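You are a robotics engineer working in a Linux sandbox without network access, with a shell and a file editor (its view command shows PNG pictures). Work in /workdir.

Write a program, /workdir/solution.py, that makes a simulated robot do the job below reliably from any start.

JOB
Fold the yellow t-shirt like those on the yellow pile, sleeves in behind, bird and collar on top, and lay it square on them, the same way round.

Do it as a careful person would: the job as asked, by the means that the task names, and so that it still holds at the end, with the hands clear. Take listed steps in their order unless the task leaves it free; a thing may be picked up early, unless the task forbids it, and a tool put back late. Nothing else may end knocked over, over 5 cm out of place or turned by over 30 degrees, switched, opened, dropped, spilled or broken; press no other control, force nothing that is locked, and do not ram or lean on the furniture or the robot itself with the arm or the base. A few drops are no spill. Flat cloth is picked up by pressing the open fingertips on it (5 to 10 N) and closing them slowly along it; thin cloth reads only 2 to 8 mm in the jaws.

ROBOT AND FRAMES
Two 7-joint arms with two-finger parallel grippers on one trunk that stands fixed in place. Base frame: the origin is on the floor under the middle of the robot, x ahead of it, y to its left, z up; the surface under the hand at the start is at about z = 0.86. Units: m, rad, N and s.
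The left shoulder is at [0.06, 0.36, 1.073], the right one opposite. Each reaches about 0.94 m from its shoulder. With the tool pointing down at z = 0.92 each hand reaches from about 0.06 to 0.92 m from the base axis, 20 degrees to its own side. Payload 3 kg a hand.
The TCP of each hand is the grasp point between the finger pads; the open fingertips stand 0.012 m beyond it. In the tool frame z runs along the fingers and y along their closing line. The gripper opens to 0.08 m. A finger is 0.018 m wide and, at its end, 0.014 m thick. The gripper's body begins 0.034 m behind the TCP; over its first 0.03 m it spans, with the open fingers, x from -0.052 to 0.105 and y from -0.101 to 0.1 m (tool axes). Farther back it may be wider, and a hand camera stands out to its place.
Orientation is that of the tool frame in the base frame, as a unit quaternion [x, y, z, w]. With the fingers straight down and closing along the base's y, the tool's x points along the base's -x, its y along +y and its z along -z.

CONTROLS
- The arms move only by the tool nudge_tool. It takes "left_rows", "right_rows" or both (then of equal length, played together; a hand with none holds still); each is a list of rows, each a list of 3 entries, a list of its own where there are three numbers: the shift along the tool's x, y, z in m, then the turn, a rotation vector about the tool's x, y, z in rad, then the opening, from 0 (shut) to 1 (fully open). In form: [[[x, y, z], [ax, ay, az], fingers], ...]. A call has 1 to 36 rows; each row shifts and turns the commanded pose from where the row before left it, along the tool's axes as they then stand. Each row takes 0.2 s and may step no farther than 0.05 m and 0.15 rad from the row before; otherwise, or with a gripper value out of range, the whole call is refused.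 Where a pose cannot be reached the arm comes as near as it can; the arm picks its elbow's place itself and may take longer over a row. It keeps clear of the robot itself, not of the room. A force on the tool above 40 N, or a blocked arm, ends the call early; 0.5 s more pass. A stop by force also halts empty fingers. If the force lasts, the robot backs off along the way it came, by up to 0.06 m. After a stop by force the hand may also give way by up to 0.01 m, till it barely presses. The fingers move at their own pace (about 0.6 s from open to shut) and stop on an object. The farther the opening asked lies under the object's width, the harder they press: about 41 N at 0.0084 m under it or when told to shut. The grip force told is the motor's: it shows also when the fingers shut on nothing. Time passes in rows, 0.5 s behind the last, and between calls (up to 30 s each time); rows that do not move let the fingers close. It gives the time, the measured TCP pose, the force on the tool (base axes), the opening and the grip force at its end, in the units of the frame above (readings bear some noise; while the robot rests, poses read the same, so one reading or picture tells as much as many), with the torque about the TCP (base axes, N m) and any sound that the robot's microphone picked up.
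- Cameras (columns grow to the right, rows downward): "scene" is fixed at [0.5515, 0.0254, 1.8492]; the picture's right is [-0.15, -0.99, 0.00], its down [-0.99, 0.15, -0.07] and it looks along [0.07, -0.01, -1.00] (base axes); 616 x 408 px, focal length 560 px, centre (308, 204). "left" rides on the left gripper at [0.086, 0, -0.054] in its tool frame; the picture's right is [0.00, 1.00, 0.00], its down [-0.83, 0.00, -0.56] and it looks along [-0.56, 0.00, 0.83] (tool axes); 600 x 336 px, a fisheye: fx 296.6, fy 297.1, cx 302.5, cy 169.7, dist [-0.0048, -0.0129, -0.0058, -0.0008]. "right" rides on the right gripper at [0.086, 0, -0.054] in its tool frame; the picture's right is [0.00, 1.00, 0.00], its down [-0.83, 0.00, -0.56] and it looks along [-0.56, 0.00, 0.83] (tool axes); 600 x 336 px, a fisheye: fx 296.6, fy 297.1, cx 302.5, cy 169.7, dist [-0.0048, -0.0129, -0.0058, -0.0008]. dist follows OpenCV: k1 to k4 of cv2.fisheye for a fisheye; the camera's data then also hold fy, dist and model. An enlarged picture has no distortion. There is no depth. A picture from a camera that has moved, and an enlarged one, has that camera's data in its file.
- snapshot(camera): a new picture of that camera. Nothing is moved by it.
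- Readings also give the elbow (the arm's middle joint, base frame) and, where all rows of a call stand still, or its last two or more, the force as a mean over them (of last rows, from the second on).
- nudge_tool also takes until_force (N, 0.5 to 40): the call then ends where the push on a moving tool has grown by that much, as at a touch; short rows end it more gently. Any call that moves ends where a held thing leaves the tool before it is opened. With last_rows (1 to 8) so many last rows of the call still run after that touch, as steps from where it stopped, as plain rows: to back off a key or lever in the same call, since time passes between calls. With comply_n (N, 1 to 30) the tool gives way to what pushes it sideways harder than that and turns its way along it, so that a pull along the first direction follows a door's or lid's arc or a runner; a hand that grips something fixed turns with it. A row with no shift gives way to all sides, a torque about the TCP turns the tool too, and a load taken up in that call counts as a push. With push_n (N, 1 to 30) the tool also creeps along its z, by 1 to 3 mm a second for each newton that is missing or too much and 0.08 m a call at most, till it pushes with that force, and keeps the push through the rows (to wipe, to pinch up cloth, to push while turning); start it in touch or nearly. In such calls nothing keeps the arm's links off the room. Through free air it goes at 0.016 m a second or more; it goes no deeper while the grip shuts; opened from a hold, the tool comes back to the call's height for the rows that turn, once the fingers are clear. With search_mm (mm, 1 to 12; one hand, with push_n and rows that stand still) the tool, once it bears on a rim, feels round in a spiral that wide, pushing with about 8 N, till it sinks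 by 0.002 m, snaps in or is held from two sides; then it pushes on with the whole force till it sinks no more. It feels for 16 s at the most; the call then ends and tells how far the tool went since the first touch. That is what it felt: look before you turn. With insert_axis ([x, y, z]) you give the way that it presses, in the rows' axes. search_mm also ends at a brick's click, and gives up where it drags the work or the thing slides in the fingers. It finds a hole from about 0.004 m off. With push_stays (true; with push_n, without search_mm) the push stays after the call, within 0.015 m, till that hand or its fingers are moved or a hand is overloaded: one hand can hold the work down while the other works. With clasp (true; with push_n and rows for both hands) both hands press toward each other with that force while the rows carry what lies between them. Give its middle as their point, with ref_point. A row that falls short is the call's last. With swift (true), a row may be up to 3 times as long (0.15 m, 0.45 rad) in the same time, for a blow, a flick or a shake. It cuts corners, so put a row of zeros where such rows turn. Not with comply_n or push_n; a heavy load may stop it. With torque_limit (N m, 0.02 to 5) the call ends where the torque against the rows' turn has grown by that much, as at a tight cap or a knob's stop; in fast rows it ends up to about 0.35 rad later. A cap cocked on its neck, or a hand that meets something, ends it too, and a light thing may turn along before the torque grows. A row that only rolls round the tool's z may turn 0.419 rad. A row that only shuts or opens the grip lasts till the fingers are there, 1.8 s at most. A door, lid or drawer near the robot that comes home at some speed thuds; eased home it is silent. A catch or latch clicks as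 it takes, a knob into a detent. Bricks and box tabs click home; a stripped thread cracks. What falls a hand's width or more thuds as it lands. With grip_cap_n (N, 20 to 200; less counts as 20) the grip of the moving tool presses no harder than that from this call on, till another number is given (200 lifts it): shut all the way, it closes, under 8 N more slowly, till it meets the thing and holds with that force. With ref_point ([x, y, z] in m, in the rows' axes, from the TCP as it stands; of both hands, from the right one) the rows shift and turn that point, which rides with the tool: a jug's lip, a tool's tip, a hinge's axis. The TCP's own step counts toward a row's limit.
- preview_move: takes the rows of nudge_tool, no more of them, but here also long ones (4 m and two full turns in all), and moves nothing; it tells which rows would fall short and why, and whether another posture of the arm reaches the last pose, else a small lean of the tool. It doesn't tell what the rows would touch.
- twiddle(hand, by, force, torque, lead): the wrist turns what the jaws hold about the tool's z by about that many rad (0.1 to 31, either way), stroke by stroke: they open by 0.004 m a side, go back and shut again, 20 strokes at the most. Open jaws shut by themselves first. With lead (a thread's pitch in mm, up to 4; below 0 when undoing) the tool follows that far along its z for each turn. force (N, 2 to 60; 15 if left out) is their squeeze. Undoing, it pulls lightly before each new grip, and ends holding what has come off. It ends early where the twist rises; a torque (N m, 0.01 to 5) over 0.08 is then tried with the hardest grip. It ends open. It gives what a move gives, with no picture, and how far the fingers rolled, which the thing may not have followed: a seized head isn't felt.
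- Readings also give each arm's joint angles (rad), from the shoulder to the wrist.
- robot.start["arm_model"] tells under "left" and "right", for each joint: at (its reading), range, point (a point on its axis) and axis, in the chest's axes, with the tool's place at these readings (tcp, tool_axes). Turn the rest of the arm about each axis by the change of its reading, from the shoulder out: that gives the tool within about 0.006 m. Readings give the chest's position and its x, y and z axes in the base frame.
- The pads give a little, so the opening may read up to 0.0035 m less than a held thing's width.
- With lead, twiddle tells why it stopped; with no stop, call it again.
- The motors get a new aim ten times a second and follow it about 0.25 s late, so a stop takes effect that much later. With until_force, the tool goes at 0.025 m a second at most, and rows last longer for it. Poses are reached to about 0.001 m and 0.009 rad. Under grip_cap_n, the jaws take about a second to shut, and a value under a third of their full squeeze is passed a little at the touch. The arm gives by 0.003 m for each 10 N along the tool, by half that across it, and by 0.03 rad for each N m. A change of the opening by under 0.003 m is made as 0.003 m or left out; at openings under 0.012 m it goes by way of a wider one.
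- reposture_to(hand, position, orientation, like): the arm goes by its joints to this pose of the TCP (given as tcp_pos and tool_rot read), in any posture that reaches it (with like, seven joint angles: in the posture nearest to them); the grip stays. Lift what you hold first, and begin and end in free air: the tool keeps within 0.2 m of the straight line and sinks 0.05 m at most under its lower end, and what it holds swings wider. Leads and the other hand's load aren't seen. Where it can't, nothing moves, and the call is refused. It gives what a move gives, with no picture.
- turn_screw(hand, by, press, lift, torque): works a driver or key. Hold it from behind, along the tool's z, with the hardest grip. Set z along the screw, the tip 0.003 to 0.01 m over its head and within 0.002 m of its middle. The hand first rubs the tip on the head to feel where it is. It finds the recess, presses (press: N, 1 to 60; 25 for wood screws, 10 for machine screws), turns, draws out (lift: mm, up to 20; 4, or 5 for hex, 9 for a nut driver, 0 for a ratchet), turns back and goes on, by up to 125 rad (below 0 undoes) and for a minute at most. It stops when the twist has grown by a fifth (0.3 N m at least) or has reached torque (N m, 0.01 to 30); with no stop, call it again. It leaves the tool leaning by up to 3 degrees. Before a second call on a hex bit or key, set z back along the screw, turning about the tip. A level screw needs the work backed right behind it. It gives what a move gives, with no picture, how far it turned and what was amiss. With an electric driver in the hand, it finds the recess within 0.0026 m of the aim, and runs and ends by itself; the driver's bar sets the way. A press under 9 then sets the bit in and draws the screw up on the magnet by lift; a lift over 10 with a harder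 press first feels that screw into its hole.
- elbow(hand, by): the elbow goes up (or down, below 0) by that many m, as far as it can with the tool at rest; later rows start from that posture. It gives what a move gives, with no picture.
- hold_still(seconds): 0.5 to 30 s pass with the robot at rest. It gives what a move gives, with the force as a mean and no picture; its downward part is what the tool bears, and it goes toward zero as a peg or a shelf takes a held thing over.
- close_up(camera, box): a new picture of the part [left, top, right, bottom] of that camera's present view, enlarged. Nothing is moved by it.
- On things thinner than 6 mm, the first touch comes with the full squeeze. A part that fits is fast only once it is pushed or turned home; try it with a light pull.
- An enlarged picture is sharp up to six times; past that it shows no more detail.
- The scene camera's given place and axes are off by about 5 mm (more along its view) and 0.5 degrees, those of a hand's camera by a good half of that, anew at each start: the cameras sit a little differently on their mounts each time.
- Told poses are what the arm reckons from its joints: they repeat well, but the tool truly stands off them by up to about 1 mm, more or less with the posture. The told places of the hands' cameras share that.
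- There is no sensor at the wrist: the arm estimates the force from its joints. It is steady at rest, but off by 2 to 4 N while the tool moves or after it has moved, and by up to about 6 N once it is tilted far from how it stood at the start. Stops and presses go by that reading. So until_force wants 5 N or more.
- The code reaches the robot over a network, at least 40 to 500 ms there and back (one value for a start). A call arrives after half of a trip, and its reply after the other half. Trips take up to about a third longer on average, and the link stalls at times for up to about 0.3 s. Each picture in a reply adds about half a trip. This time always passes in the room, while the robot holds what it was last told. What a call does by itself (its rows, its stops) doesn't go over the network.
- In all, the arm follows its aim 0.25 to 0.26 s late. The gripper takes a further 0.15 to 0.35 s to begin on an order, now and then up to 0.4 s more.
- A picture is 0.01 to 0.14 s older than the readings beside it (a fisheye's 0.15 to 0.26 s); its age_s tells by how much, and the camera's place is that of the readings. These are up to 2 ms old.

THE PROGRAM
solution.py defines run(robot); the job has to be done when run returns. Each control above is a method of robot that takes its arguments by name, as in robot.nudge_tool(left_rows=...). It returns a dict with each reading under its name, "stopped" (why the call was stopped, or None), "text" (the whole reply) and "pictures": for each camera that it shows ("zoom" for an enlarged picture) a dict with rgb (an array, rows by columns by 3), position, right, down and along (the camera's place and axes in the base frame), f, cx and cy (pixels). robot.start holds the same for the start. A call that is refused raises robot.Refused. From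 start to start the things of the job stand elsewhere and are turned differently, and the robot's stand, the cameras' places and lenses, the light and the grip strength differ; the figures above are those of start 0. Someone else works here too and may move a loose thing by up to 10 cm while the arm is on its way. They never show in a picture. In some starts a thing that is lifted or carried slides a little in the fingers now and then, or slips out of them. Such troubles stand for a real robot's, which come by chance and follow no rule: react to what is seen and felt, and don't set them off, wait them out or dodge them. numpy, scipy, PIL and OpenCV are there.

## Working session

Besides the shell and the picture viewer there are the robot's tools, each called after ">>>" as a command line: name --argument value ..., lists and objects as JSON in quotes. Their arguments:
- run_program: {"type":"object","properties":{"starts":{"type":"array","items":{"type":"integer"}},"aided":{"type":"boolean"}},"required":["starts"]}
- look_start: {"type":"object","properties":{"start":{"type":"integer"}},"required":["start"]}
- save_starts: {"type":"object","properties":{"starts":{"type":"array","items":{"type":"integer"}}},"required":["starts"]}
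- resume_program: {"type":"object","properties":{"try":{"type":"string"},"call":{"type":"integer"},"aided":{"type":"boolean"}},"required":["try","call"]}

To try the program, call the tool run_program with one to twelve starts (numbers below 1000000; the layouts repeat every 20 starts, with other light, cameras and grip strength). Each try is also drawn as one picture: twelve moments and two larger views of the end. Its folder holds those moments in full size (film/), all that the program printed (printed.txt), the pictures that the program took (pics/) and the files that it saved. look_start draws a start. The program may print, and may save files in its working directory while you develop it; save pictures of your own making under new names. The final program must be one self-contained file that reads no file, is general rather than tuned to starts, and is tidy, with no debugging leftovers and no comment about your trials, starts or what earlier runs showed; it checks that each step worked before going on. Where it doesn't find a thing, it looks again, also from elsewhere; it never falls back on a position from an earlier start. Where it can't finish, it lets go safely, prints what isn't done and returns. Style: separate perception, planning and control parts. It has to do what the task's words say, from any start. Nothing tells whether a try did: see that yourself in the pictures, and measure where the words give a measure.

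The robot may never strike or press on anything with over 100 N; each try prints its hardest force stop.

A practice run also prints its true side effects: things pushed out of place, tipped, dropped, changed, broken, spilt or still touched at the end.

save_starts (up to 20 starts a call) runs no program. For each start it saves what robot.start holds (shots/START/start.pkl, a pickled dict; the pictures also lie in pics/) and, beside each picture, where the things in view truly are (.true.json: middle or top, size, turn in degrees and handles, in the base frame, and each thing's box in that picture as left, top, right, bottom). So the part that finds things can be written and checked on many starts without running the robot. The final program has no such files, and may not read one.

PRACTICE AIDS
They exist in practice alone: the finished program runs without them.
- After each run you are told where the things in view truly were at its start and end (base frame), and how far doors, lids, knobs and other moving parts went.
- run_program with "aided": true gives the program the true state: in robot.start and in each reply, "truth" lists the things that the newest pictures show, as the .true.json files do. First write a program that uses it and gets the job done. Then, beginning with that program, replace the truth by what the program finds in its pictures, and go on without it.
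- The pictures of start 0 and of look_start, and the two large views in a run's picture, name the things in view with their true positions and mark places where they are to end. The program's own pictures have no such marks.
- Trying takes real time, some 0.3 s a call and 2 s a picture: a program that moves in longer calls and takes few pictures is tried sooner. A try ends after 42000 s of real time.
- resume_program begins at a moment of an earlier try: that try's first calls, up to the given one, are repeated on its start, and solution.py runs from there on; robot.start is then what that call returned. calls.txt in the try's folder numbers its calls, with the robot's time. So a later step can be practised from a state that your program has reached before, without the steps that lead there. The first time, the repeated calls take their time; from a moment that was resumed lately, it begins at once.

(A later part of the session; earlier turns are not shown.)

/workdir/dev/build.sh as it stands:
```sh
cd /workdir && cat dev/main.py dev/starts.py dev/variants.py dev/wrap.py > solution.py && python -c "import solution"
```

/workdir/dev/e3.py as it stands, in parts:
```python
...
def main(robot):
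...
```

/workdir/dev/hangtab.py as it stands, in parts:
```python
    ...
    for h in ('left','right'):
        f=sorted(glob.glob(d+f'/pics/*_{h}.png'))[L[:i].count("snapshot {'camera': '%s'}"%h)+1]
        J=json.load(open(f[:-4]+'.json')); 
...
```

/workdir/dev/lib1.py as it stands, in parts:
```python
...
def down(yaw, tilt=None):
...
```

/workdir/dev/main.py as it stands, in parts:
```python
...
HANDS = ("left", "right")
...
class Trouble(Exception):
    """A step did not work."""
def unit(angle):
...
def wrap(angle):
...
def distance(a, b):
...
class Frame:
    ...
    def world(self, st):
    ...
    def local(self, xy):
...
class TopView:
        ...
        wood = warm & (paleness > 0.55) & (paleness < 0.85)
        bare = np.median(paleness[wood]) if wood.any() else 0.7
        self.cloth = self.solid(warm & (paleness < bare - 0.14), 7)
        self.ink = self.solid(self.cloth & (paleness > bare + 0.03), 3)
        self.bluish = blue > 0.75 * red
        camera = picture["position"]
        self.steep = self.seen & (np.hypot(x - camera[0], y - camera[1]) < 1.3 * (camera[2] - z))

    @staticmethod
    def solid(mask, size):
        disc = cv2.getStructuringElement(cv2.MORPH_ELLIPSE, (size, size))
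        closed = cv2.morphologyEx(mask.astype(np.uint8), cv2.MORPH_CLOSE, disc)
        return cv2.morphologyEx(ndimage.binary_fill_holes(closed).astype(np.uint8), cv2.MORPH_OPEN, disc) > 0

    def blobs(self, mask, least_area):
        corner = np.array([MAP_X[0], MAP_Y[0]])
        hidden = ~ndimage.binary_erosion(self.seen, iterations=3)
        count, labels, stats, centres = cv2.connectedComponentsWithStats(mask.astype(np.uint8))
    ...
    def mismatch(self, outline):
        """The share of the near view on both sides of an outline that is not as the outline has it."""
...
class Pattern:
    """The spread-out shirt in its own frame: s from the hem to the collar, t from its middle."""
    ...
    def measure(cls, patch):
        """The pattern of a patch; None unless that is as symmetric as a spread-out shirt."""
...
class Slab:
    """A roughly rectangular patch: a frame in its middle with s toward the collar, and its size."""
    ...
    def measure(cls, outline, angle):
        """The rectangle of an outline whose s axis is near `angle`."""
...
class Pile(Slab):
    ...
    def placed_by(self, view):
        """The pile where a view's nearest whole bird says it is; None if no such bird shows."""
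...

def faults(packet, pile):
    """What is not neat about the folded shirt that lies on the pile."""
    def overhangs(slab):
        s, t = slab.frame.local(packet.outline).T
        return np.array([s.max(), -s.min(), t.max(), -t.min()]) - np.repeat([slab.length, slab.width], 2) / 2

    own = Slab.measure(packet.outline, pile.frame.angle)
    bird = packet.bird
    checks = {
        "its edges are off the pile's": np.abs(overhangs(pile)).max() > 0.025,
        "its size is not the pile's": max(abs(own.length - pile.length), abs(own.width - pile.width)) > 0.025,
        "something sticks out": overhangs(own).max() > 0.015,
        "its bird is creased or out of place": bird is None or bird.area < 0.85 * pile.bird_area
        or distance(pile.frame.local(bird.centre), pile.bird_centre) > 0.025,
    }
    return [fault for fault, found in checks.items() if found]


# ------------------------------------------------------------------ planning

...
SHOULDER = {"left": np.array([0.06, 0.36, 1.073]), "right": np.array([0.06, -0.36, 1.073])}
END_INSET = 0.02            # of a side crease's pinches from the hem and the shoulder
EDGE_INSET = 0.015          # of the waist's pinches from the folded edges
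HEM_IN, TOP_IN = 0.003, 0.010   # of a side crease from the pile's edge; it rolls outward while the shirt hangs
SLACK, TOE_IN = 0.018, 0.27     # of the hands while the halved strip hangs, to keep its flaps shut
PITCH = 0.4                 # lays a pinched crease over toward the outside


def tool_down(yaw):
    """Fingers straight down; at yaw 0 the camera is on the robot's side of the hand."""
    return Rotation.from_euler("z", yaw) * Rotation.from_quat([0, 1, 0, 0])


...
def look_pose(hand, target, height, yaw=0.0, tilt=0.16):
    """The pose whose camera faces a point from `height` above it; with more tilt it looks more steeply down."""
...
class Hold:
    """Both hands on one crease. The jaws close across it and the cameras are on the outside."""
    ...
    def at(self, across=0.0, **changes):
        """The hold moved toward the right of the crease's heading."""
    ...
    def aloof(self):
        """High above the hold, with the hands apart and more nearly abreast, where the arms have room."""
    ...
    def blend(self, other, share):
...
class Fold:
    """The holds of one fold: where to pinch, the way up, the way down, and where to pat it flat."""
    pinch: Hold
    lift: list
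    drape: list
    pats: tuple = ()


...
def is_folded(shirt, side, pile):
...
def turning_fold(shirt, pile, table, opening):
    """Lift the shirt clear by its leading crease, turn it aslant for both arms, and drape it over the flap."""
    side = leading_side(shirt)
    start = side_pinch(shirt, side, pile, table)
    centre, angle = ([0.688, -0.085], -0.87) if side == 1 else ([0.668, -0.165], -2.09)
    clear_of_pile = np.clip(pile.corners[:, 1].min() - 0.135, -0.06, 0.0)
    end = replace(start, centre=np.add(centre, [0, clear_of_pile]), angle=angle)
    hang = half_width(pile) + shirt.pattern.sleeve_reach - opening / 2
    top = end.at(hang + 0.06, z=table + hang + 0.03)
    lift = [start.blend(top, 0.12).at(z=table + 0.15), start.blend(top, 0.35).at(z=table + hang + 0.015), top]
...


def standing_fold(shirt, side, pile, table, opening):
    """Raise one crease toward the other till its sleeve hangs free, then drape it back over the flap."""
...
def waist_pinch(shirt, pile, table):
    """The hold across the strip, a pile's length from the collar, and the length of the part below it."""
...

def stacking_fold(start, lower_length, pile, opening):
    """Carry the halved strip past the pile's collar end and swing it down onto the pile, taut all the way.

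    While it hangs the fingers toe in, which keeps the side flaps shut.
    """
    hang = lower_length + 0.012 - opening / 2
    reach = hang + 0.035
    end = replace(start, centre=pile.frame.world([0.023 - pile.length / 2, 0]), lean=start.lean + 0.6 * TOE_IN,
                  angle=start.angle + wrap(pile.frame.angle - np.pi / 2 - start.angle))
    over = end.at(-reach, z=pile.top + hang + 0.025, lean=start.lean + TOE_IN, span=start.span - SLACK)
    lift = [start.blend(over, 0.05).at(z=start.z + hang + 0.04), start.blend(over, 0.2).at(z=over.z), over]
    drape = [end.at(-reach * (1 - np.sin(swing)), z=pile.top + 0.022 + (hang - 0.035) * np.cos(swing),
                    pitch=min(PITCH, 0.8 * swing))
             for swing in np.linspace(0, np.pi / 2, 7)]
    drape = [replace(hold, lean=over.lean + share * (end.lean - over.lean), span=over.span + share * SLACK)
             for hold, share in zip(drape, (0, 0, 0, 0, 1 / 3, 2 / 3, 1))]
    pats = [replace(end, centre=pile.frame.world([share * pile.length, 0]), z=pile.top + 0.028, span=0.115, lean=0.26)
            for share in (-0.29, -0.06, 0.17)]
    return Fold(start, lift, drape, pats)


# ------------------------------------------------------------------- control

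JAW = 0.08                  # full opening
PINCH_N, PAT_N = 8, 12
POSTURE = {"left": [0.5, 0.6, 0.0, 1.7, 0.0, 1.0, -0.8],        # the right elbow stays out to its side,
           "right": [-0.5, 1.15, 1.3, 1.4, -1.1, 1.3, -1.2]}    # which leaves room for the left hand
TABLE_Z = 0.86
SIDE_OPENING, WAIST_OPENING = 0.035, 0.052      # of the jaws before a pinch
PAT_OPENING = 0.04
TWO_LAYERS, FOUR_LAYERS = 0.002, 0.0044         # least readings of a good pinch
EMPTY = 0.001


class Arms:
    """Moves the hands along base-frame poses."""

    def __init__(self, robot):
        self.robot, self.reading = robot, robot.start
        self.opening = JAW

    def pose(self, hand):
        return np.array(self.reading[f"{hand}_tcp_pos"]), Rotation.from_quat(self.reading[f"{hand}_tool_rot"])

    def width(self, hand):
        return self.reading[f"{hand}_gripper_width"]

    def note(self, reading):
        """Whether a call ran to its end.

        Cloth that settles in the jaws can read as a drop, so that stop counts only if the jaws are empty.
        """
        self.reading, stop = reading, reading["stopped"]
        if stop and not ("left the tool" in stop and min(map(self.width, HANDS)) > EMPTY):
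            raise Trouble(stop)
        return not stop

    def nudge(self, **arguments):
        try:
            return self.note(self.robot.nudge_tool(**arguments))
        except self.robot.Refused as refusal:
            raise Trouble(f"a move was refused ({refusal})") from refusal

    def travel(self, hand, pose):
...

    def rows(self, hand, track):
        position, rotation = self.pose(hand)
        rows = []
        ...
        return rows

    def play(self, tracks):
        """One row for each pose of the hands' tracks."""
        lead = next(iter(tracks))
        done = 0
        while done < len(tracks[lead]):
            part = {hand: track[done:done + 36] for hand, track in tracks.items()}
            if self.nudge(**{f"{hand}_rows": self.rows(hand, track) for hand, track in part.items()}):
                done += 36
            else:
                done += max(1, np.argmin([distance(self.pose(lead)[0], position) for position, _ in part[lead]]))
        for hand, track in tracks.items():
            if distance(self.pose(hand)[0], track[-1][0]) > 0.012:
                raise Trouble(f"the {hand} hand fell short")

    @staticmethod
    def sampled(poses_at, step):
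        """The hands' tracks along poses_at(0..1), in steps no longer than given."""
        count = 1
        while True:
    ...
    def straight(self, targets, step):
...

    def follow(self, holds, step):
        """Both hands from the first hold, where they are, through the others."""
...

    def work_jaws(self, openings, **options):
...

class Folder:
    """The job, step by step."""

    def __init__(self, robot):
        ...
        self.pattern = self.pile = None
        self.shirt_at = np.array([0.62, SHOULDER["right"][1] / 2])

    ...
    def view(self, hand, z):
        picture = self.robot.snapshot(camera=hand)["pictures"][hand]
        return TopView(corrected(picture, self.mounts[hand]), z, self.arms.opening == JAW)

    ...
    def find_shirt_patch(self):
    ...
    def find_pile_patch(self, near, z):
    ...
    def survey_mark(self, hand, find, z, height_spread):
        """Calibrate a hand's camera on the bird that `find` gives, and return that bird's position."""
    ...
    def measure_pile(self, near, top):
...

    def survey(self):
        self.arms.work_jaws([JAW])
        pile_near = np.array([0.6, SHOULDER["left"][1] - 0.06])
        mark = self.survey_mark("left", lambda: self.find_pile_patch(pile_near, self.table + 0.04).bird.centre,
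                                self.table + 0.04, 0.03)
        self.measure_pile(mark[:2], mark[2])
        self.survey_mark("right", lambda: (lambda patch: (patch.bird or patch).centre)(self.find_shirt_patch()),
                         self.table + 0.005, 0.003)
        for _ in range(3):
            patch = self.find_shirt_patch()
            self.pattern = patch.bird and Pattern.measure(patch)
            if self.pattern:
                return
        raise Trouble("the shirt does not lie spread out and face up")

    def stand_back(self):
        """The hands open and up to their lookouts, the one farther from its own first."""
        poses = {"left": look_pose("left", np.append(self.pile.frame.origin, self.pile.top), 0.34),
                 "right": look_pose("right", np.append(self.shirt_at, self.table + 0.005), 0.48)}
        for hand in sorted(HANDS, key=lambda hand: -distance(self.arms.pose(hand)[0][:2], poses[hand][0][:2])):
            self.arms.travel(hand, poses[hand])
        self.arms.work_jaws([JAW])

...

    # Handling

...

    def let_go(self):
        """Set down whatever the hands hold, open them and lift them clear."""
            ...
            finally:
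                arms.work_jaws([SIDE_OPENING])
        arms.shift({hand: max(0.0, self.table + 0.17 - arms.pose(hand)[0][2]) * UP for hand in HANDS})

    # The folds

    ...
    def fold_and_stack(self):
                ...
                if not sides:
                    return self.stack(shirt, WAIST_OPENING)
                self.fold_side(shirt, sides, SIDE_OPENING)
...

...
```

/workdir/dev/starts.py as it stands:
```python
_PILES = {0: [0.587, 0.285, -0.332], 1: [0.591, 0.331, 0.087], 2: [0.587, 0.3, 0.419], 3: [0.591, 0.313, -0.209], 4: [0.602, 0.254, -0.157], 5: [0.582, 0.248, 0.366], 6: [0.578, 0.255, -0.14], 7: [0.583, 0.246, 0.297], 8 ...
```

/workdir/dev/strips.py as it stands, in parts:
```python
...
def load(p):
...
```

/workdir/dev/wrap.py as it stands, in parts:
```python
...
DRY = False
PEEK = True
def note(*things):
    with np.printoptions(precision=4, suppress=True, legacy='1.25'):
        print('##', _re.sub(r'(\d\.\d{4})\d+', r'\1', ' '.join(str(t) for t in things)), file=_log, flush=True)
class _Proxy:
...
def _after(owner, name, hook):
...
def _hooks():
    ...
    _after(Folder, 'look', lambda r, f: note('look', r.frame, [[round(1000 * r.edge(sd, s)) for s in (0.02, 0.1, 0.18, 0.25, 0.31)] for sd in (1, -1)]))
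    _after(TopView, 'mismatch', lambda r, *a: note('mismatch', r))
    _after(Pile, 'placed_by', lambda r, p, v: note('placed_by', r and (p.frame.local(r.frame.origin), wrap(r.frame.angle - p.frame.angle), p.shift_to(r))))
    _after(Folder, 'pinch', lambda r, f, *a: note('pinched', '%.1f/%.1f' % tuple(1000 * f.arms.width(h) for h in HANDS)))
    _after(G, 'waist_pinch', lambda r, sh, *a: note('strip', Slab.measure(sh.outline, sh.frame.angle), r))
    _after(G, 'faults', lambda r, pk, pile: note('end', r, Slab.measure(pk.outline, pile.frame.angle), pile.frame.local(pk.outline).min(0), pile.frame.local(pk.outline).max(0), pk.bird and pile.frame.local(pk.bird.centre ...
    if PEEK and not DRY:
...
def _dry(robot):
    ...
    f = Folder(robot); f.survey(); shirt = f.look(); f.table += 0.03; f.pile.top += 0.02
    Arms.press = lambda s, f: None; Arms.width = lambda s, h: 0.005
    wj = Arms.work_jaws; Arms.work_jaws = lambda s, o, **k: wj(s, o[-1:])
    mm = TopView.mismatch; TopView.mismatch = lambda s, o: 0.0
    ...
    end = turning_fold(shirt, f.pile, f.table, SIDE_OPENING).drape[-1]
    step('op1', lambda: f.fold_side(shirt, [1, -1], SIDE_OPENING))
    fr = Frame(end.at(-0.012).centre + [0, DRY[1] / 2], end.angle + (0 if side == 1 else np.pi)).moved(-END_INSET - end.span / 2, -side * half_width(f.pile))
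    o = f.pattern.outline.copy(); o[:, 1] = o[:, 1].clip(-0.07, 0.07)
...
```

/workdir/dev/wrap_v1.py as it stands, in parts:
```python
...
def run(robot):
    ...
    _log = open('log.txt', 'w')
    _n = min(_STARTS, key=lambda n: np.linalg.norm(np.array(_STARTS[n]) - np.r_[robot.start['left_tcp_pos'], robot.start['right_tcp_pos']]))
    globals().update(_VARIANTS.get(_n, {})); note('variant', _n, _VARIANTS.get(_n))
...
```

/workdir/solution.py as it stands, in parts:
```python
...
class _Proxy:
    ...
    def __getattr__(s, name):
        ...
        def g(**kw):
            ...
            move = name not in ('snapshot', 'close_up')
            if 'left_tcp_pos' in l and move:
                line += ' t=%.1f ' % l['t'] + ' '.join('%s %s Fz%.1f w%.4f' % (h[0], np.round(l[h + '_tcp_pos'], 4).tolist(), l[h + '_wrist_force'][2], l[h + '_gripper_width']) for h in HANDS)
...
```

```bash
cd /workdir && cp dev/main.py dev/main_v3.py && python - <<'E'
s=open('dev/main.py').read()
def rep(a,b):
    global s
    assert s.count(a)==1,(a,s.count(a))
    s=s.replace(a,b)
def between(a,b,new):
    global s
    i=s.index(a); j=s.index(b,i) if b else len(s)
    s=s[:i]+new+s[j:]

between('def faults(packet, pile):','# ------------------------------------------------------------------ planning','''def faults(packet, rims, pile):
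    """What is not neat about the folded shirt on the pile, from its patch and its outlines seen over each side."""
    def overhangs(slab, outline):
        s, t = slab.frame.local(outline).T
        return np.array([s.max(), -s.min(), t.max(), -t.min()]) - np.repeat([slab.length, slab.width], 2) / 2

    own = Slab.measure(packet.outline, pile.frame.angle)
    over_pile = overhangs(pile, packet.outline)
    bird = packet.bird
    checks = {
        "its edges are off the pile's": np.abs(over_pile).max() > 0.025,
        "its size is not the pile's": np.abs(over_pile[::2] + over_pile[1::2]).max() > 0.025,
        "something sticks out": overhangs(own, packet.outline).max() > 0.015,
        "something hangs over the pile's side": any(overhangs(pile, rim)[2:].max() > 0.025 for rim in rims),
        "its bird is creased or out of place": bird is None or bird.area < 0.85 * pile.bird_area
        or distance(pile.frame.local(bird.centre), pile.bird_centre) > 0.025,
    }
    return [fault for fault, found in checks.items() if found]


''')
between('END_INSET = 0.02 ','def tool_down','''END_INSET = 0.02                # of a side crease's pinches from the hem and the shoulder
EDGE_INSET = 0.015              # of the waist's pinches from the folded edges
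HEM_IN, TOP_IN = 0.002, 0.008   # of a side crease from the pile's edge; it rolls outward while the shirt hangs
SLACK, TOE_IN = 0.024, 0.2      # of the hands while the halved strip hangs, which keeps its side flaps shut
PITCH = 0.4                     # lays a pinched crease over toward the outside
WORK_LINE = {1: ([0.688, -0.085], -0.87),       # middle and heading of the first crease, by its side, such
             -1: ([0.668, -0.165], -2.09)}      # that both arms reach all the creases that follow


''')
rep('''    """The holds of one fold: where to pinch, the way up, the way down, and where to pat it flat."""
    pinch: Hold
    lift: list
    drape: list
    pats: tuple = ()
''','''    """The holds of one fold: where to pinch, the way up, and the way down."""
    pinch: Hold
    lift: list
    drape: list
''')
rep("centre, angle = ([0.688, -0.085], -0.87) if side == 1 else ([0.668, -0.165], -2.09)","centre, angle = WORK_LINE[side]")
between('def stacking_fold(','# ------------------------------------------------------------------- control','''def stacking_fold(start, lower_length, pile, opening):
    """Carry the halved strip past the pile's collar end and swing it down onto the pile, taut all the way."""
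    hang = lower_length + 0.012 - opening / 2
    reach = hang + 0.035
    end = replace(start, centre=pile.frame.world([0.023 - pile.length / 2, 0]),
                  angle=start.angle + wrap(pile.frame.angle - np.pi / 2 - start.angle))

    def swung(swing):
        spread = np.clip(4 * swing / np.pi - 1, 0, 1)
        return end.at(-reach * (1 - np.sin(swing)), z=pile.top + 0.022 + (hang - 0.035) * np.cos(swing),
                      span=start.span - SLACK * (1 - spread), lean=start.lean + TOE_IN * (1 - 0.4 * spread),
                      pitch=min(PITCH, 0.8 * swing))

    over = swung(0.0).at(z=pile.top + hang + 0.025)
    lift = [start.blend(over, 0.05).at(z=start.z + hang + 0.04), start.blend(over, 0.2).at(z=over.z), over]
    return Fold(start, lift, [swung(swing) for swing in np.linspace(0, np.pi / 2, 7)])


def second_lookout(over):
    """A hold with a wider view of the pile than the one past its collar end."""
    return replace(over, centre=over.centre - 0.05 * unit(over.angle)).at(0.08, z=over.z + 0.04)


def pat_holds(pile):
    """Where the fingertips press the folded shirt flat, from its fold toward its shoulders."""
    return [Hold(pile.frame.world([share * pile.length, 0]), pile.frame.angle - np.pi / 2, 0.115, pile.top + 0.028, 0.26)
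            for share in (-0.29, -0.06, 0.17)]


''')
between('JAW = 0.08 ','    def rows(self, hand, track):','''JAW = 0.08                                      # full opening
SIDE_OPENING, WAIST_OPENING = 0.035, 0.052      # of the jaws before a pinch
PAT_OPENING = 0.04
PINCH_N, PAT_N = 8, 12
EMPTY, TWO_LAYERS, FOUR_LAYERS = 0.001, 0.002, 0.0044           # what the shut jaws read
POSTURE = {"left": [0.5, 0.6, 0.0, 1.7, 0.0, 1.0, -0.8],        # the right elbow stays out to its side,
           "right": [-0.5, 1.15, 1.3, 1.4, -1.1, 1.3, -1.2]}    # which leaves room for the left hand
FIRST_LOOK = {"left": [0.6, 0.3], "right": [0.62, -0.18]}       # each hand searches its half of the table from here
TABLE_Z = 0.86


class Arms:
    """Moves the hands along base-frame poses."""

    def __init__(self, robot):
        self.robot, self.reading = robot, robot.start
        self.opening = JAW

    def pose(self, hand):
        return np.array(self.reading[f"{hand}_tcp_pos"]), Rotation.from_quat(self.reading[f"{hand}_tool_rot"])

    def least_width(self):
        return min(self.reading[f"{hand}_gripper_width"] for hand in HANDS)

    def call(self, control, **arguments):
        """Whether a call ran to its end; one that did not may be taken up again from the new readings.

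        Cloth that settles in the jaws can read as a drop, so that stop counts only if the jaws are empty.
        """
        try:
            self.reading = control(**arguments)
        except self.robot.Refused:
            self.reading = self.robot.hold_still(seconds=0.5)
            return False
        stop = self.reading["stopped"]
        if stop and not ("left the tool" in stop and self.least_width() > EMPTY):
            raise Trouble(stop)
        return not stop

    def travel(self, hand, pose):
        """Through free air to a pose: into the arm's working posture if there is a way, else straight."""
        if not self.call(self.robot.reposture_to, hand=hand, position=pose[0].tolist(),
                         orientation=pose[1].as_quat().tolist(), like=POSTURE[hand]):
            self.straight({hand: pose}, 0.035)

''')
between('    def play(self, tracks):','    @staticmethod\n    def sampled','''    def play(self, tracks):
        """One row for each pose of the hands' tracks."""
        lead = next(iter(tracks))
        done = breaks = 0
        while done < len(tracks[lead]):
            part = {hand: track[done:done + 36] for hand, track in tracks.items()}
            if self.call(self.robot.nudge_tool, **{f"{hand}_rows": self.rows(hand, track) for hand, track in part.items()}):
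                done += 36
            elif breaks < 4:
                breaks += 1
                done += np.argmin([distance(self.pose(lead)[0], position) for position, _ in part[lead]])
            else:
                raise Trouble("a move could not be made")
        for hand, track in tracks.items():
            if distance(self.pose(hand)[0], track[-1][0]) > 0.012:
                raise Trouble(f"the {hand} hand fell short")

''')
between('    def follow(self, holds, step):','class Folder:','''    def reach(self, hold, step):
        """Both hands straight to a hold."""
        self.straight({hand: hold.pose(hand) for hand in HANDS}, step)

    def follow(self, holds, step):
        """Both hands from the first hold, where they are, through the others."""
        legs = [self.sampled(lambda share: {hand: start.blend(end, share).pose(hand) for hand in HANDS}, step)
                for start, end in zip(holds, holds[1:])]
        self.play({hand: [pose for leg in legs for pose in leg[hand]] for hand in HANDS})

    def set_jaws(self, opening, count=1, **options):
        """Both jaws to an opening, in `count` rows that stand still."""
        self.opening = float(opening)
        rows = [[[0, 0, 0], [0, 0, 0], self.opening / JAW]] * count
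        if not any(self.call(self.robot.nudge_tool, left_rows=rows, right_rows=rows, **options) for _ in range(4)):
            raise Trouble("the jaws could not be worked")

    def press(self, force):
        """Both hands down till they bear on what is under them."""
        for _ in range(4):
            self.set_jaws(self.opening, 9, push_n=force)
            if all(self.reading[f"{hand}_wrist_force"][2] > 0.65 * force for hand in HANDS):
                return
        raise Trouble("the fingertips found nothing to press on")

    def gather(self, force):
        """Press the open fingertips on the cloth and close them slowly along it."""
        self.press(force)
        for opening in np.linspace(self.opening, 0, 6)[1:]:
            self.set_jaws(opening, push_n=force)


''')
rep('''self.shirt_at = np.array([0.62, SHOULDER["right"][1] / 2])''','''self.shirt_at = np.array(FIRST_LOOK["right"])''')
between('    def survey(self):','    def stand_back(self):','''    def survey(self):
        """Calibrate both hands' cameras, and measure the pile and the spread-out shirt."""
        def pile_mark():
            return self.find_pile_patch(np.array(FIRST_LOOK["left"]), self.table + 0.04).bird.centre

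        def shirt_mark():
            patch = self.find_shirt_patch()
            return (patch.bird or patch).centre

        self.arms.set_jaws(JAW)
        mark = self.survey_mark("left", pile_mark, self.table + 0.04, 0.03)
        self.measure_pile(mark[:2], mark[2])
        self.survey_mark("right", shirt_mark, self.table + 0.005, 0.003)
        for _ in range(3):
            patch = self.find_shirt_patch()
            self.pattern = patch.bird and Pattern.measure(patch)
            if self.pattern:
                return
        raise Trouble("the shirt does not lie spread out and face up")

''')
rep('''        self.arms.work_jaws([JAW])

    def look(self):''','''        self.arms.set_jaws(JAW)

    def look(self):''')
between('    # Handling','    def let_go(self):','''    def glimpse_pile(self):
        """The pile as each of the hands' cameras finds it while the shirt hangs between them."""
        found = [self.pile.placed_by(self.view(hand, self.pile.top)) for hand in HANDS]
        return [pile for pile in found if pile]

    def packet_from(self, aside):
        """The patch of the pile with the shirt on it, from straight above a place beside its middle."""
        z, frame = self.pile.top + 0.02, self.pile.frame
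        self.arms.travel("left", look_pose("left", np.append(frame.world([0, aside]), z), 0.28, tilt=0.42))
        patches = self.view("left", z).patches()
        if not patches:
            raise Trouble("the folded shirt is not to be seen")
        return min(patches, key=lambda patch: distance(patch.centre, frame.origin))

    # Handling

    def pinch(self, hold, opening, least, shirt):
        """Pinch up the cloth at a hold and raise it a little; a thin pinch is made anew with wider jaws."""
        arms = self.arms
        for hand in reversed(HANDS):
            arms.travel(hand, hold.aloof().pose(hand))
        arms.opening = opening
        hover = hold.at(z=hold.z + 0.05)
        arms.follow([hold.aloof(), hold.at(z=hold.z + 0.08), hover], 0.035)
        if max(self.view(hand, hold.z).mismatch(shirt.outline) for hand in HANDS) > 0.12:
            raise Trouble("the shirt has been moved")
        for wider in (0.0, 0.008, 0.016):
            arms.follow([hover, hold.at(z=hold.z + 0.008)], 0.02)
            if wider:
                arms.set_jaws(opening + wider)
            arms.gather(PINCH_N)
            arms.reach(hover, 0.015)
            if arms.least_width() >= least:
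                return hover
        raise Trouble("the fingers do not get all of the cloth")

    def drape(self, fold, opening):
        """From the top of the lift down, let go, and draw the fingers off the crease."""
        arms, end = self.arms, fold.drape[-1]
        if arms.least_width() < EMPTY:
            raise Trouble("the cloth has slipped out")
        arms.follow([fold.lift[-1], *fold.drape[:-2]], 0.024)
        arms.follow(fold.drape[-3:], 0.016)
        arms.set_jaws(opening)
        off = end.at(0.022 * np.sign(end.pitch), z=end.z + 0.025)
        above = off.at(z=off.z + 0.02)
        arms.follow([end, off, above], 0.015)
        arms.follow([above, above.aloof()], 0.03)

''')
rep("arms.work_jaws([SIDE_OPENING])","arms.set_jaws(SIDE_OPENING)")
between('    # The folds',None,'''    # The steps

    def fold_side(self, shirt, sides):
        if len(sides) == 2:
            fold, step = turning_fold(shirt, self.pile, self.table, SIDE_OPENING), 0.035
        else:
            fold, step = standing_fold(shirt, sides[0], self.pile, self.table, SIDE_OPENING), 0.02
        raised = self.pinch(fold.pinch, SIDE_OPENING, TWO_LAYERS, shirt)
        self.arms.follow([raised, *fold.lift], step)
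        self.drape(fold, SIDE_OPENING)

    def stack(self, shirt):
        """Halve the strip onto the pile, wherever that stands when the hands get there."""
        arms = self.arms
        start, lower_length = waist_pinch(shirt, self.pile, self.table)
        raised = self.pinch(start, WAIST_OPENING, FOUR_LAYERS, shirt)
        fold = stacking_fold(start, lower_length, self.pile, WAIST_OPENING)
        arms.follow([raised, fold.lift[0]], 0.025)
        arms.follow(fold.lift, 0.025)
        for _ in range(3):
            here, seen = fold.lift[-1], self.glimpse_pile()
            if not seen:
                here = second_lookout(here)
                arms.reach(here, 0.02)
                seen = self.glimpse_pile()
            moved = bool(seen) and min(map(self.pile.shift_to, seen)) > 0.015
            if moved:
                self.pile = seen[0]
                fold = stacking_fold(start, lower_length, self.pile, WAIST_OPENING)
            if here is not fold.lift[-1]:
                arms.follow([here, fold.lift[-1]], 0.02)
            if not moved:
                break
        self.drape(fold, WAIST_OPENING)

    def fold_and_stack(self):
        """Look, make whichever fold is due, and look again, till the shirt is on the pile."""
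        for _ in range(8):
            shirt = self.look()
            sides = [side for side in (1, -1) if not is_folded(shirt, side, self.pile)]
            try:
                if not sides:
                    return self.stack(shirt)
                self.fold_side(shirt, sides)
            except Trouble as trouble:
                print("Trying again:", trouble)
                self.let_go()
        raise Trouble("the folds did not come right")

    def pat_flat(self):
        arms = self.arms
        arms.opening = PAT_OPENING
        for hold in pat_holds(self.pile):
            above = hold.at(z=hold.z + 0.028)
            arms.reach(above, 0.025)
            arms.reach(hold, 0.025)
            arms.press(PAT_N)
            arms.reach(above, 0.02)
        arms.follow([above, above.aloof()], 0.03)

    def inspect(self):
        self.stand_back()
        rims = [self.packet_from(side * self.pile.width / 2).outline for side in (-1, 1)]
        found = faults(self.packet_from(0.0), rims, self.pile)
        if found:
            raise Trouble("the shirt lies on the pile, but " + " and ".join(found))


def run(robot):
    folder = Folder(robot)
    steps = {"finding the shirt and the pile": folder.survey, "folding the shirt onto the pile": folder.fold_and_stack,
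             "patting it flat": folder.pat_flat, "making sure that it lies neatly": folder.inspect}
    for index, step in enumerate(steps.values()):
        try:
            step()
        except Exception as trouble:        # whatever went wrong, the hands must still be drawn clear
            print(f"Not done: {', '.join(list(steps)[index:])} ({trouble}).")
            try:
                folder.let_go()
            except Trouble as more:
                print("The hands could not be drawn clear:", more)
            return
    print("Done: the shirt lies folded on the pile.")
''')
open('dev/main.py','w').write(s)

s=open('dev/wrap.py').read()
rep("tuple(1000 * f.arms.width(h) for h in HANDS)","tuple(1000 * f.arms.reading[h + '_gripper_width'] for h in HANDS)")
rep("lambda r, pk, pile: note('end', r, Slab.measure(pk.outline, pile.frame.angle), pile.frame.local(pk.outline).min(0), pile.frame.local(pk.outline).max(0), pk.bird and pile.frame.local(pk.bird.centre))",
    "lambda r, pk, rims, pile: note('end', r, Slab.measure(pk.outline, pile.frame.angle), pile.frame.local(pk.outline).min(0), pile.frame.local(pk.outline).max(0), pk.bird and pile.frame.local(pk.bird.centre), 'rims', np.array([pile.frame.local(rims[0])[:, 1].min(), pile.frame.local(rims[1])[:, 1].max()]))")
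rep("Arms.press = lambda s, f: None; Arms.width = lambda s, h: 0.005\n    wj = Arms.work_jaws; Arms.work_jaws = lambda s, o, **k: wj(s, o[-1:])",
    "Arms.press = lambda s, f: None; Arms.least_width = lambda s: 0.005; Arms.gather = lambda s, f: s.set_jaws(0)")
s=s.replace(", SIDE_OPENING))\n","))\n").replace("f.stack(shirt, WAIST_OPENING)","f.stack(shirt)")
rep("    _after(TopView, 'mismatch'","    if BLIND:\n        gp = Folder.glimpse_pile; calls = []\n        def glimpse(f):\n            calls.append(1); r = gp(f); return r if len(calls) > 1 else []\n        Folder.glimpse_pile = lambda f: glimpse(f) if BLIND_ON else gp(f)\n    _after(TopView, 'mismatch'")
rep("PEEK = True\n","PEEK = True\nBLIND = True\nBLIND_ON = False\n")
open('dev/wrap.py','w').write(s)
E
grep -n "work_jaws\|\.width(" dev/main.py dev/wrap.py; grep -n "turning_fold\|fold_side" dev/wrap.py
cat > dev/variants.py <<'E'
_VARIANTS = {10: dict(BLIND_ON=True), 8: dict(BLIND_ON=True)}
E
sh dev/build.sh; python -m pyflakes dev/main.py 2>&1 | head; cat dev/fake.py | head -60
```

```text
108:    end = turning_fold(shirt, f.pile, f.table, SIDE_OPENING).drape[-1]
109:    step('op1', lambda: f.fold_side(shirt, [1, -1]))
113:    step('op2', lambda: f.fold_side(shirt, [-side]))
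114:    step('op1b', lambda: f.fold_side(shirt, [side]))
python3.13: No module named pyflakes
"""Kinematic dry run of the plans: reach, heights."""
import sys; sys.path.insert(0,'dev')
from main import *
import json
for i in (1,5,8,10,17):
    T=json.load(open(f'shots/{i}/pics/000_left.true.json'))['things']; pl=[x for x in T if x['name'].startswith('folded')][0]
    pile=Slab(Frame(np.array(pl['centre'][:2]),np.radians(pl['yaw']+90)),0.178,0.163)
    for ang,c in ((-50,[0.635,-0.13]),(60,[0.61,-0.13])):
        h=waist_crease(Slab(Frame(np.array(c),np.radians(ang)),0.355,0.163),0,0.868)
        l,d=pile_path(h,pile,0.908,0.158)
        print(i,ang,[tuple(int(np.degrees(np.arccos(-x.pose(k)[1].apply(UP)[2]))) for k in HANDS) for x in [h]+l+d])
```

```bash
cd /workdir && cat dev/strips.py | head -20; cat > dev/replay.py <<'E'
"""Runs a program against recorded pictures, to catch Python errors. usage: replay.py FILE RUN"""
import sys,glob,pickle,importlib.util,os; sys.path.insert(0,'/workdir/dev')
import numpy as np
from scipy.spatial.transform import Rotation
from strips import load
spec=importlib.util.spec_from_file_location('prog',sys.argv[1]); P=importlib.util.module_from_spec(spec); sys.modules['prog']=P; spec.loader.exec_module(P)
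d=os.path.abspath('runs/'+sys.argv[2])
class Refused(Exception): pass
class R:
    Refused=Refused
    def __init__(s):
        s.start=pickle.load(open('/workdir/shots/0/start.pkl','rb')); s.st=dict(s.start); s.st.update(stopped=None,text=''); s.n=0
        s.pics={h:sorted(glob.glob(d+f'/pics/*_{h}.png'))[1:] for h in P.HANDS}
        if os.path.exists(d+'/p1_side_left.jpg'):
            for h in P.HANDS: s.pics[h]=s.pics[h][:-1]
    def snapshot(s,camera):
        L=s.pics[camera]; f=L.pop(0) if len(L)>1 else L[0]
        return {**s.st,'pictures':{camera:load(f[:-4])}}
    def hold_still(s,seconds): return dict(s.st)
    def reposture_to(s,hand,position,orientation,like):
        s.st[hand+'_tcp_pos']=position; s.st[hand+'_tool_rot']=orientation; return dict(s.st)
    def nudge_tool(s,push_n=0,**kw):
        s.n+=1
        for h in P.HANDS:
            rows=kw.get(h+'_rows') or []
            assert len(rows)<=36
            p=np.array(s.st[h+'_tcp_pos']); r=Rotation.from_quat(s.st[h+'_tool_rot'])
            for k,(a,b,c) in enumerate(rows):
                assert np.linalg.norm(a)<=0.05 and np.linalg.norm(b)<=0.15 and 0<=c<=1,(a,b,c)
                p=p+r.apply(a); r=r*Rotation.from_rotvec(b); s.st[h+'_gripper_width']=max(0.006,c*0.08)
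                if s.n%int(os.environ.get('BREAK',10**9))==0 and k==len(rows)//2: break
            s.st[h+'_tcp_pos']=p.tolist(); s.st[h+'_tool_rot']=r.as_quat().tolist(); s.st[h+'_wrist_force']=[0,0,push_n]
        if os.environ.get('V'): print(s.n,len(rows),push_n,np.round(s.st['left_tcp_pos'],3),np.round(s.st['right_tcp_pos'],3),s.st['left_gripper_width'])
        if s.n%int(os.environ.get('BREAK',10**9))==0: raise Refused('broke off')
        return dict(s.st)
r=R(); os.chdir('/tmp'); P.run(r); print('calls',r.n)
E
V=1 python dev/replay.py dev/main.py 015_start102; BREAK=3 python dev/replay.py dev/main.py 015_start113; python dev/replay.py solution.py 015_start118; grep '##' /tmp/log.txt | tail -5 | cut -c1-250
```

```text
import sys,glob,re; sys.path.insert(0,'dev')
import numpy as np, cv2, json
from PIL import Image
import main as M
def load(p):
    d=json.load(open(p+'.json')); d['rgb']=np.array(Image.open(p+'.png').convert('RGB'))
    for k in ('position','right','down','along'): d[k]=np.array(d[k])
    return d
def local_view(pic,z,frame,S,T,res=0.001):
    s,t=np.meshgrid(np.arange(S,-S,-res),np.arange(T,-T,-res),indexing='ij')
    xy=frame.world(np.stack([s,t],-1))
    u,v=M.project(pic,np.dstack([xy,np.full(s.shape,z)]))
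    return cv2.remap(pic['rgb'],u.astype('f'),v.astype('f'),cv2.INTER_CUBIC)
if __name__=='__main__':
    ims=[]
    for d in sorted(glob.glob(f'runs/{sys.argv[1]}_start*'),key=lambda d:int(d.split('start')[1])):
        L=open(d+'/log.txt').read()
        m=re.search(r'## strip Slab\(frame=Frame\(origin=array\(\[(.*?),(.*?)\]\), angle=(.*?)\)',L)
        if not m: continue
        fr=M.Frame(np.array([float(m[1]),float(m[2])]),float(m[3]))
1 1 0 [0.568 0.368 1.226] [ 0.624 -0.241  1.21 ] 0.08
2 1 0 [0.542 0.301 1.178] [ 0.543 -0.181  1.278] 0.08
3 5 0 [ 0.48  -0.1    0.925] [ 0.779 -0.111  0.925] 0.035
4 3 0 [ 0.48  -0.1    0.883] [ 0.779 -0.111  0.883] 0.035
5 9 8 [ 0.48  -0.1    0.883] [ 0.779 -0.111  0.883] 0.035
6 1 8 [ 0.48  -0.1    0.883] [ 0.779 -0.111  0.883] 0.028000000000000004
7 1 8 [ 0.48  -0.1    0.883] [ 0.779 -0.111  0.883] 0.021
8 1 8 [ 0.48  -0.1    0.883] [ 0.779 -0.111  0.883] 0.013999999999999999
9 1 8 [ 0.48  -0.1    0.883] [ 0.779 -0.111  0.883] 0.006999999999999999
10 1 8 [ 0.48  -0.1    0.883] [ 0.779 -0.111  0.883] 0.006
11 3 0 [ 0.48  -0.1    0.925] [ 0.779 -0.111  0.925] 0.006
12 17 0 [ 0.338 -0.185  1.174] [ 0.531 -0.413  1.174] 0.006
13 16 0 [ 0.546 -0.01   0.919] [ 0.738 -0.238  0.919] 0.006
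14 5 0 [0.595 0.032 0.887] [ 0.787 -0.197  0.887] 0.006
15 1 0 [0.595 0.032 0.887] [ 0.787 -0.197  0.887] 0.035
16 5 0 [0.612 0.046 0.932] [ 0.802 -0.183  0.933] 0.035
17 5 0 [0.63  0.058 1.073] [ 0.78  -0.2    1.073] 0.035
18 1 0 [0.542 0.301 1.178] [ 0.543 -0.18   1.278] 0.08
19 3 0 [ 0.491 -0.061  0.925] [ 0.691 -0.283  0.925] 0.035
20 3 0 [ 0.491 -0.061  0.883] [ 0.691 -0.283  0.883] 0.035
21 9 8 [ 0.491 -0.061  0.883] [ 0.691 -0.283  0.883] 0.035
22 1 8 [ 0.491 -0.061  0.883] [ 0.691 -0.283  0.883] 0.028000000000000004
23 1 8 [ 0.491 -0.061  0.883] [ 0.691 -0.283  0.883] 0.021
24 1 8 [ 0.491 -0.061  0.883] [ 0.691 -0.283  0.883] 0.013999999999999999
25 1 8 [ 0.491 -0.061  0.883] [ 0.691 -0.283  0.883] 0.006999999999999999
26 1 8 [ 0.491 -0.061  0.883] [ 0.691 -0.283  0.883] 0.006
27 3 0 [ 0.491 -0.061  0.925] [ 0.691 -0.283  0.925] 0.006
28 8 0 [0.573 0.013 1.015] [ 0.774 -0.209  1.015] 0.006
29 5 0 [ 0.536 -0.021  0.919] [ 0.736 -0.243  0.919] 0.006
30 5 0 [ 0.487 -0.064  0.887] [ 0.687 -0.286  0.887] 0.006
31 1 0 [ 0.487 -0.064  0.887] [ 0.687 -0.286  0.887] 0.035
32 5 0 [ 0.471 -0.079  0.932] [ 0.671 -0.301  0.932] 0.035
33 5 0 [ 0.496 -0.059  1.073] [ 0.653 -0.314  1.073] 0.035
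34 1 0 [0.542 0.301 1.178] [ 0.526 -0.154  1.278] 0.08
35 5 0 [ 0.681 -0.092  0.93 ] [ 0.592 -0.171  0.93 ] 0.05199999999999999
36 3 0 [ 0.681 -0.092  0.888] [ 0.592 -0.171  0.888] 0.05199999999999999
37 9 8 [ 0.681 -0.092  0.888] [ 0.592 -0.171  0.888] 0.05199999999999999
38 1 8 [ 0.681 -0.092  0.888] [ 0.592 -0.171  0.888] 0.041600000000000005
39 1 8 [ 0.681 -0.092  0.888] [ 0.592 -0.171  0.888] 0.0312
40 1 8 [ 0.681 -0.092  0.888] [ 0.592 -0.171  0.888] 0.020800000000000003
41 1 8 [ 0.681 -0.092  0.888] [ 0.592 -0.171  0.888] 0.010400000000000001
42 1 8 [ 0.681 -0.092  0.888] [ 0.592 -0.171  0.888] 0.006
43 3 0 [ 0.681 -0.092  0.93 ] [ 0.592 -0.171  0.93 ] 0.006
44 6 0 [ 0.681 -0.066  1.075] [ 0.598 -0.149  1.075] 0.006
45 36 0 [0.683 0.398 1.097] [0.717 0.302 1.092] 0.006
46 16 0 [0.526 0.333 0.998] [0.569 0.235 0.998] 0.006
47 5 0 [0.5   0.33  0.938] [0.549 0.218 0.938] 0.006
48 1 0 [0.5   0.33  0.938] [0.549 0.218 0.938] 0.05199999999999999
49 5 0 [0.48  0.321 0.983] [0.529 0.21  0.983] 0.05199999999999999
50 6 0 [0.465 0.403 1.124] [0.552 0.131 1.124] 0.05199999999999999
51 8 0 [0.516 0.337 0.973] [0.565 0.226 0.973] 0.04
52 2 0 [0.516 0.337 0.945] [0.565 0.226 0.945] 0.04
53 9 12 [0.516 0.337 0.945] [0.565 0.226 0.945] 0.04
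54 2 0 [0.516 0.337 0.973] [0.565 0.226 0.973] 0.04
55 2 0 [0.552 0.352 0.973] [0.601 0.241 0.973] 0.04
56 2 0 [0.552 0.352 0.945] [0.601 0.242 0.945] 0.04
57 9 12 [0.552 0.352 0.945] [0.601 0.242 0.945] 0.04
58 2 0 [0.552 0.352 0.973] [0.601 0.241 0.973] 0.04
59 2 0 [0.588 0.368 0.973] [0.636 0.256 0.972] 0.04
60 2 0 [0.588 0.368 0.945] [0.636 0.256 0.944] 0.04
61 9 12 [0.588 0.368 0.945] [0.636 0.256 0.944] 0.04
62 2 0 [0.588 0.368 0.973] [0.636 0.256 0.972] 0.04
63 6 0 [0.569 0.449 1.113] [0.655 0.176 1.112] 0.04
64 1 0 [0.542 0.301 1.178] [ 0.543 -0.131  1.278] 0.08
Done: the shirt lies folded on the pile.
calls 64
Done: the shirt lies folded on the pile.
calls 95
Done: the shirt lies folded on the pile.
calls 69
## mismatch 0.0006
## pinched 6.0/6.0
## placed_by (array([0.0012, 0.0017]), 0.0187, 0.0042)
## placed_by None
## end [] Slab(frame=Frame(origin=array([0.5759, 0.3086]), angle=0.3294), length=0.1772, width=0.1622) [-0.0884 -0.0747] [0.0911 0.0968] [-0.0281  0.0061] rims [-0.0747  0.0968]
```

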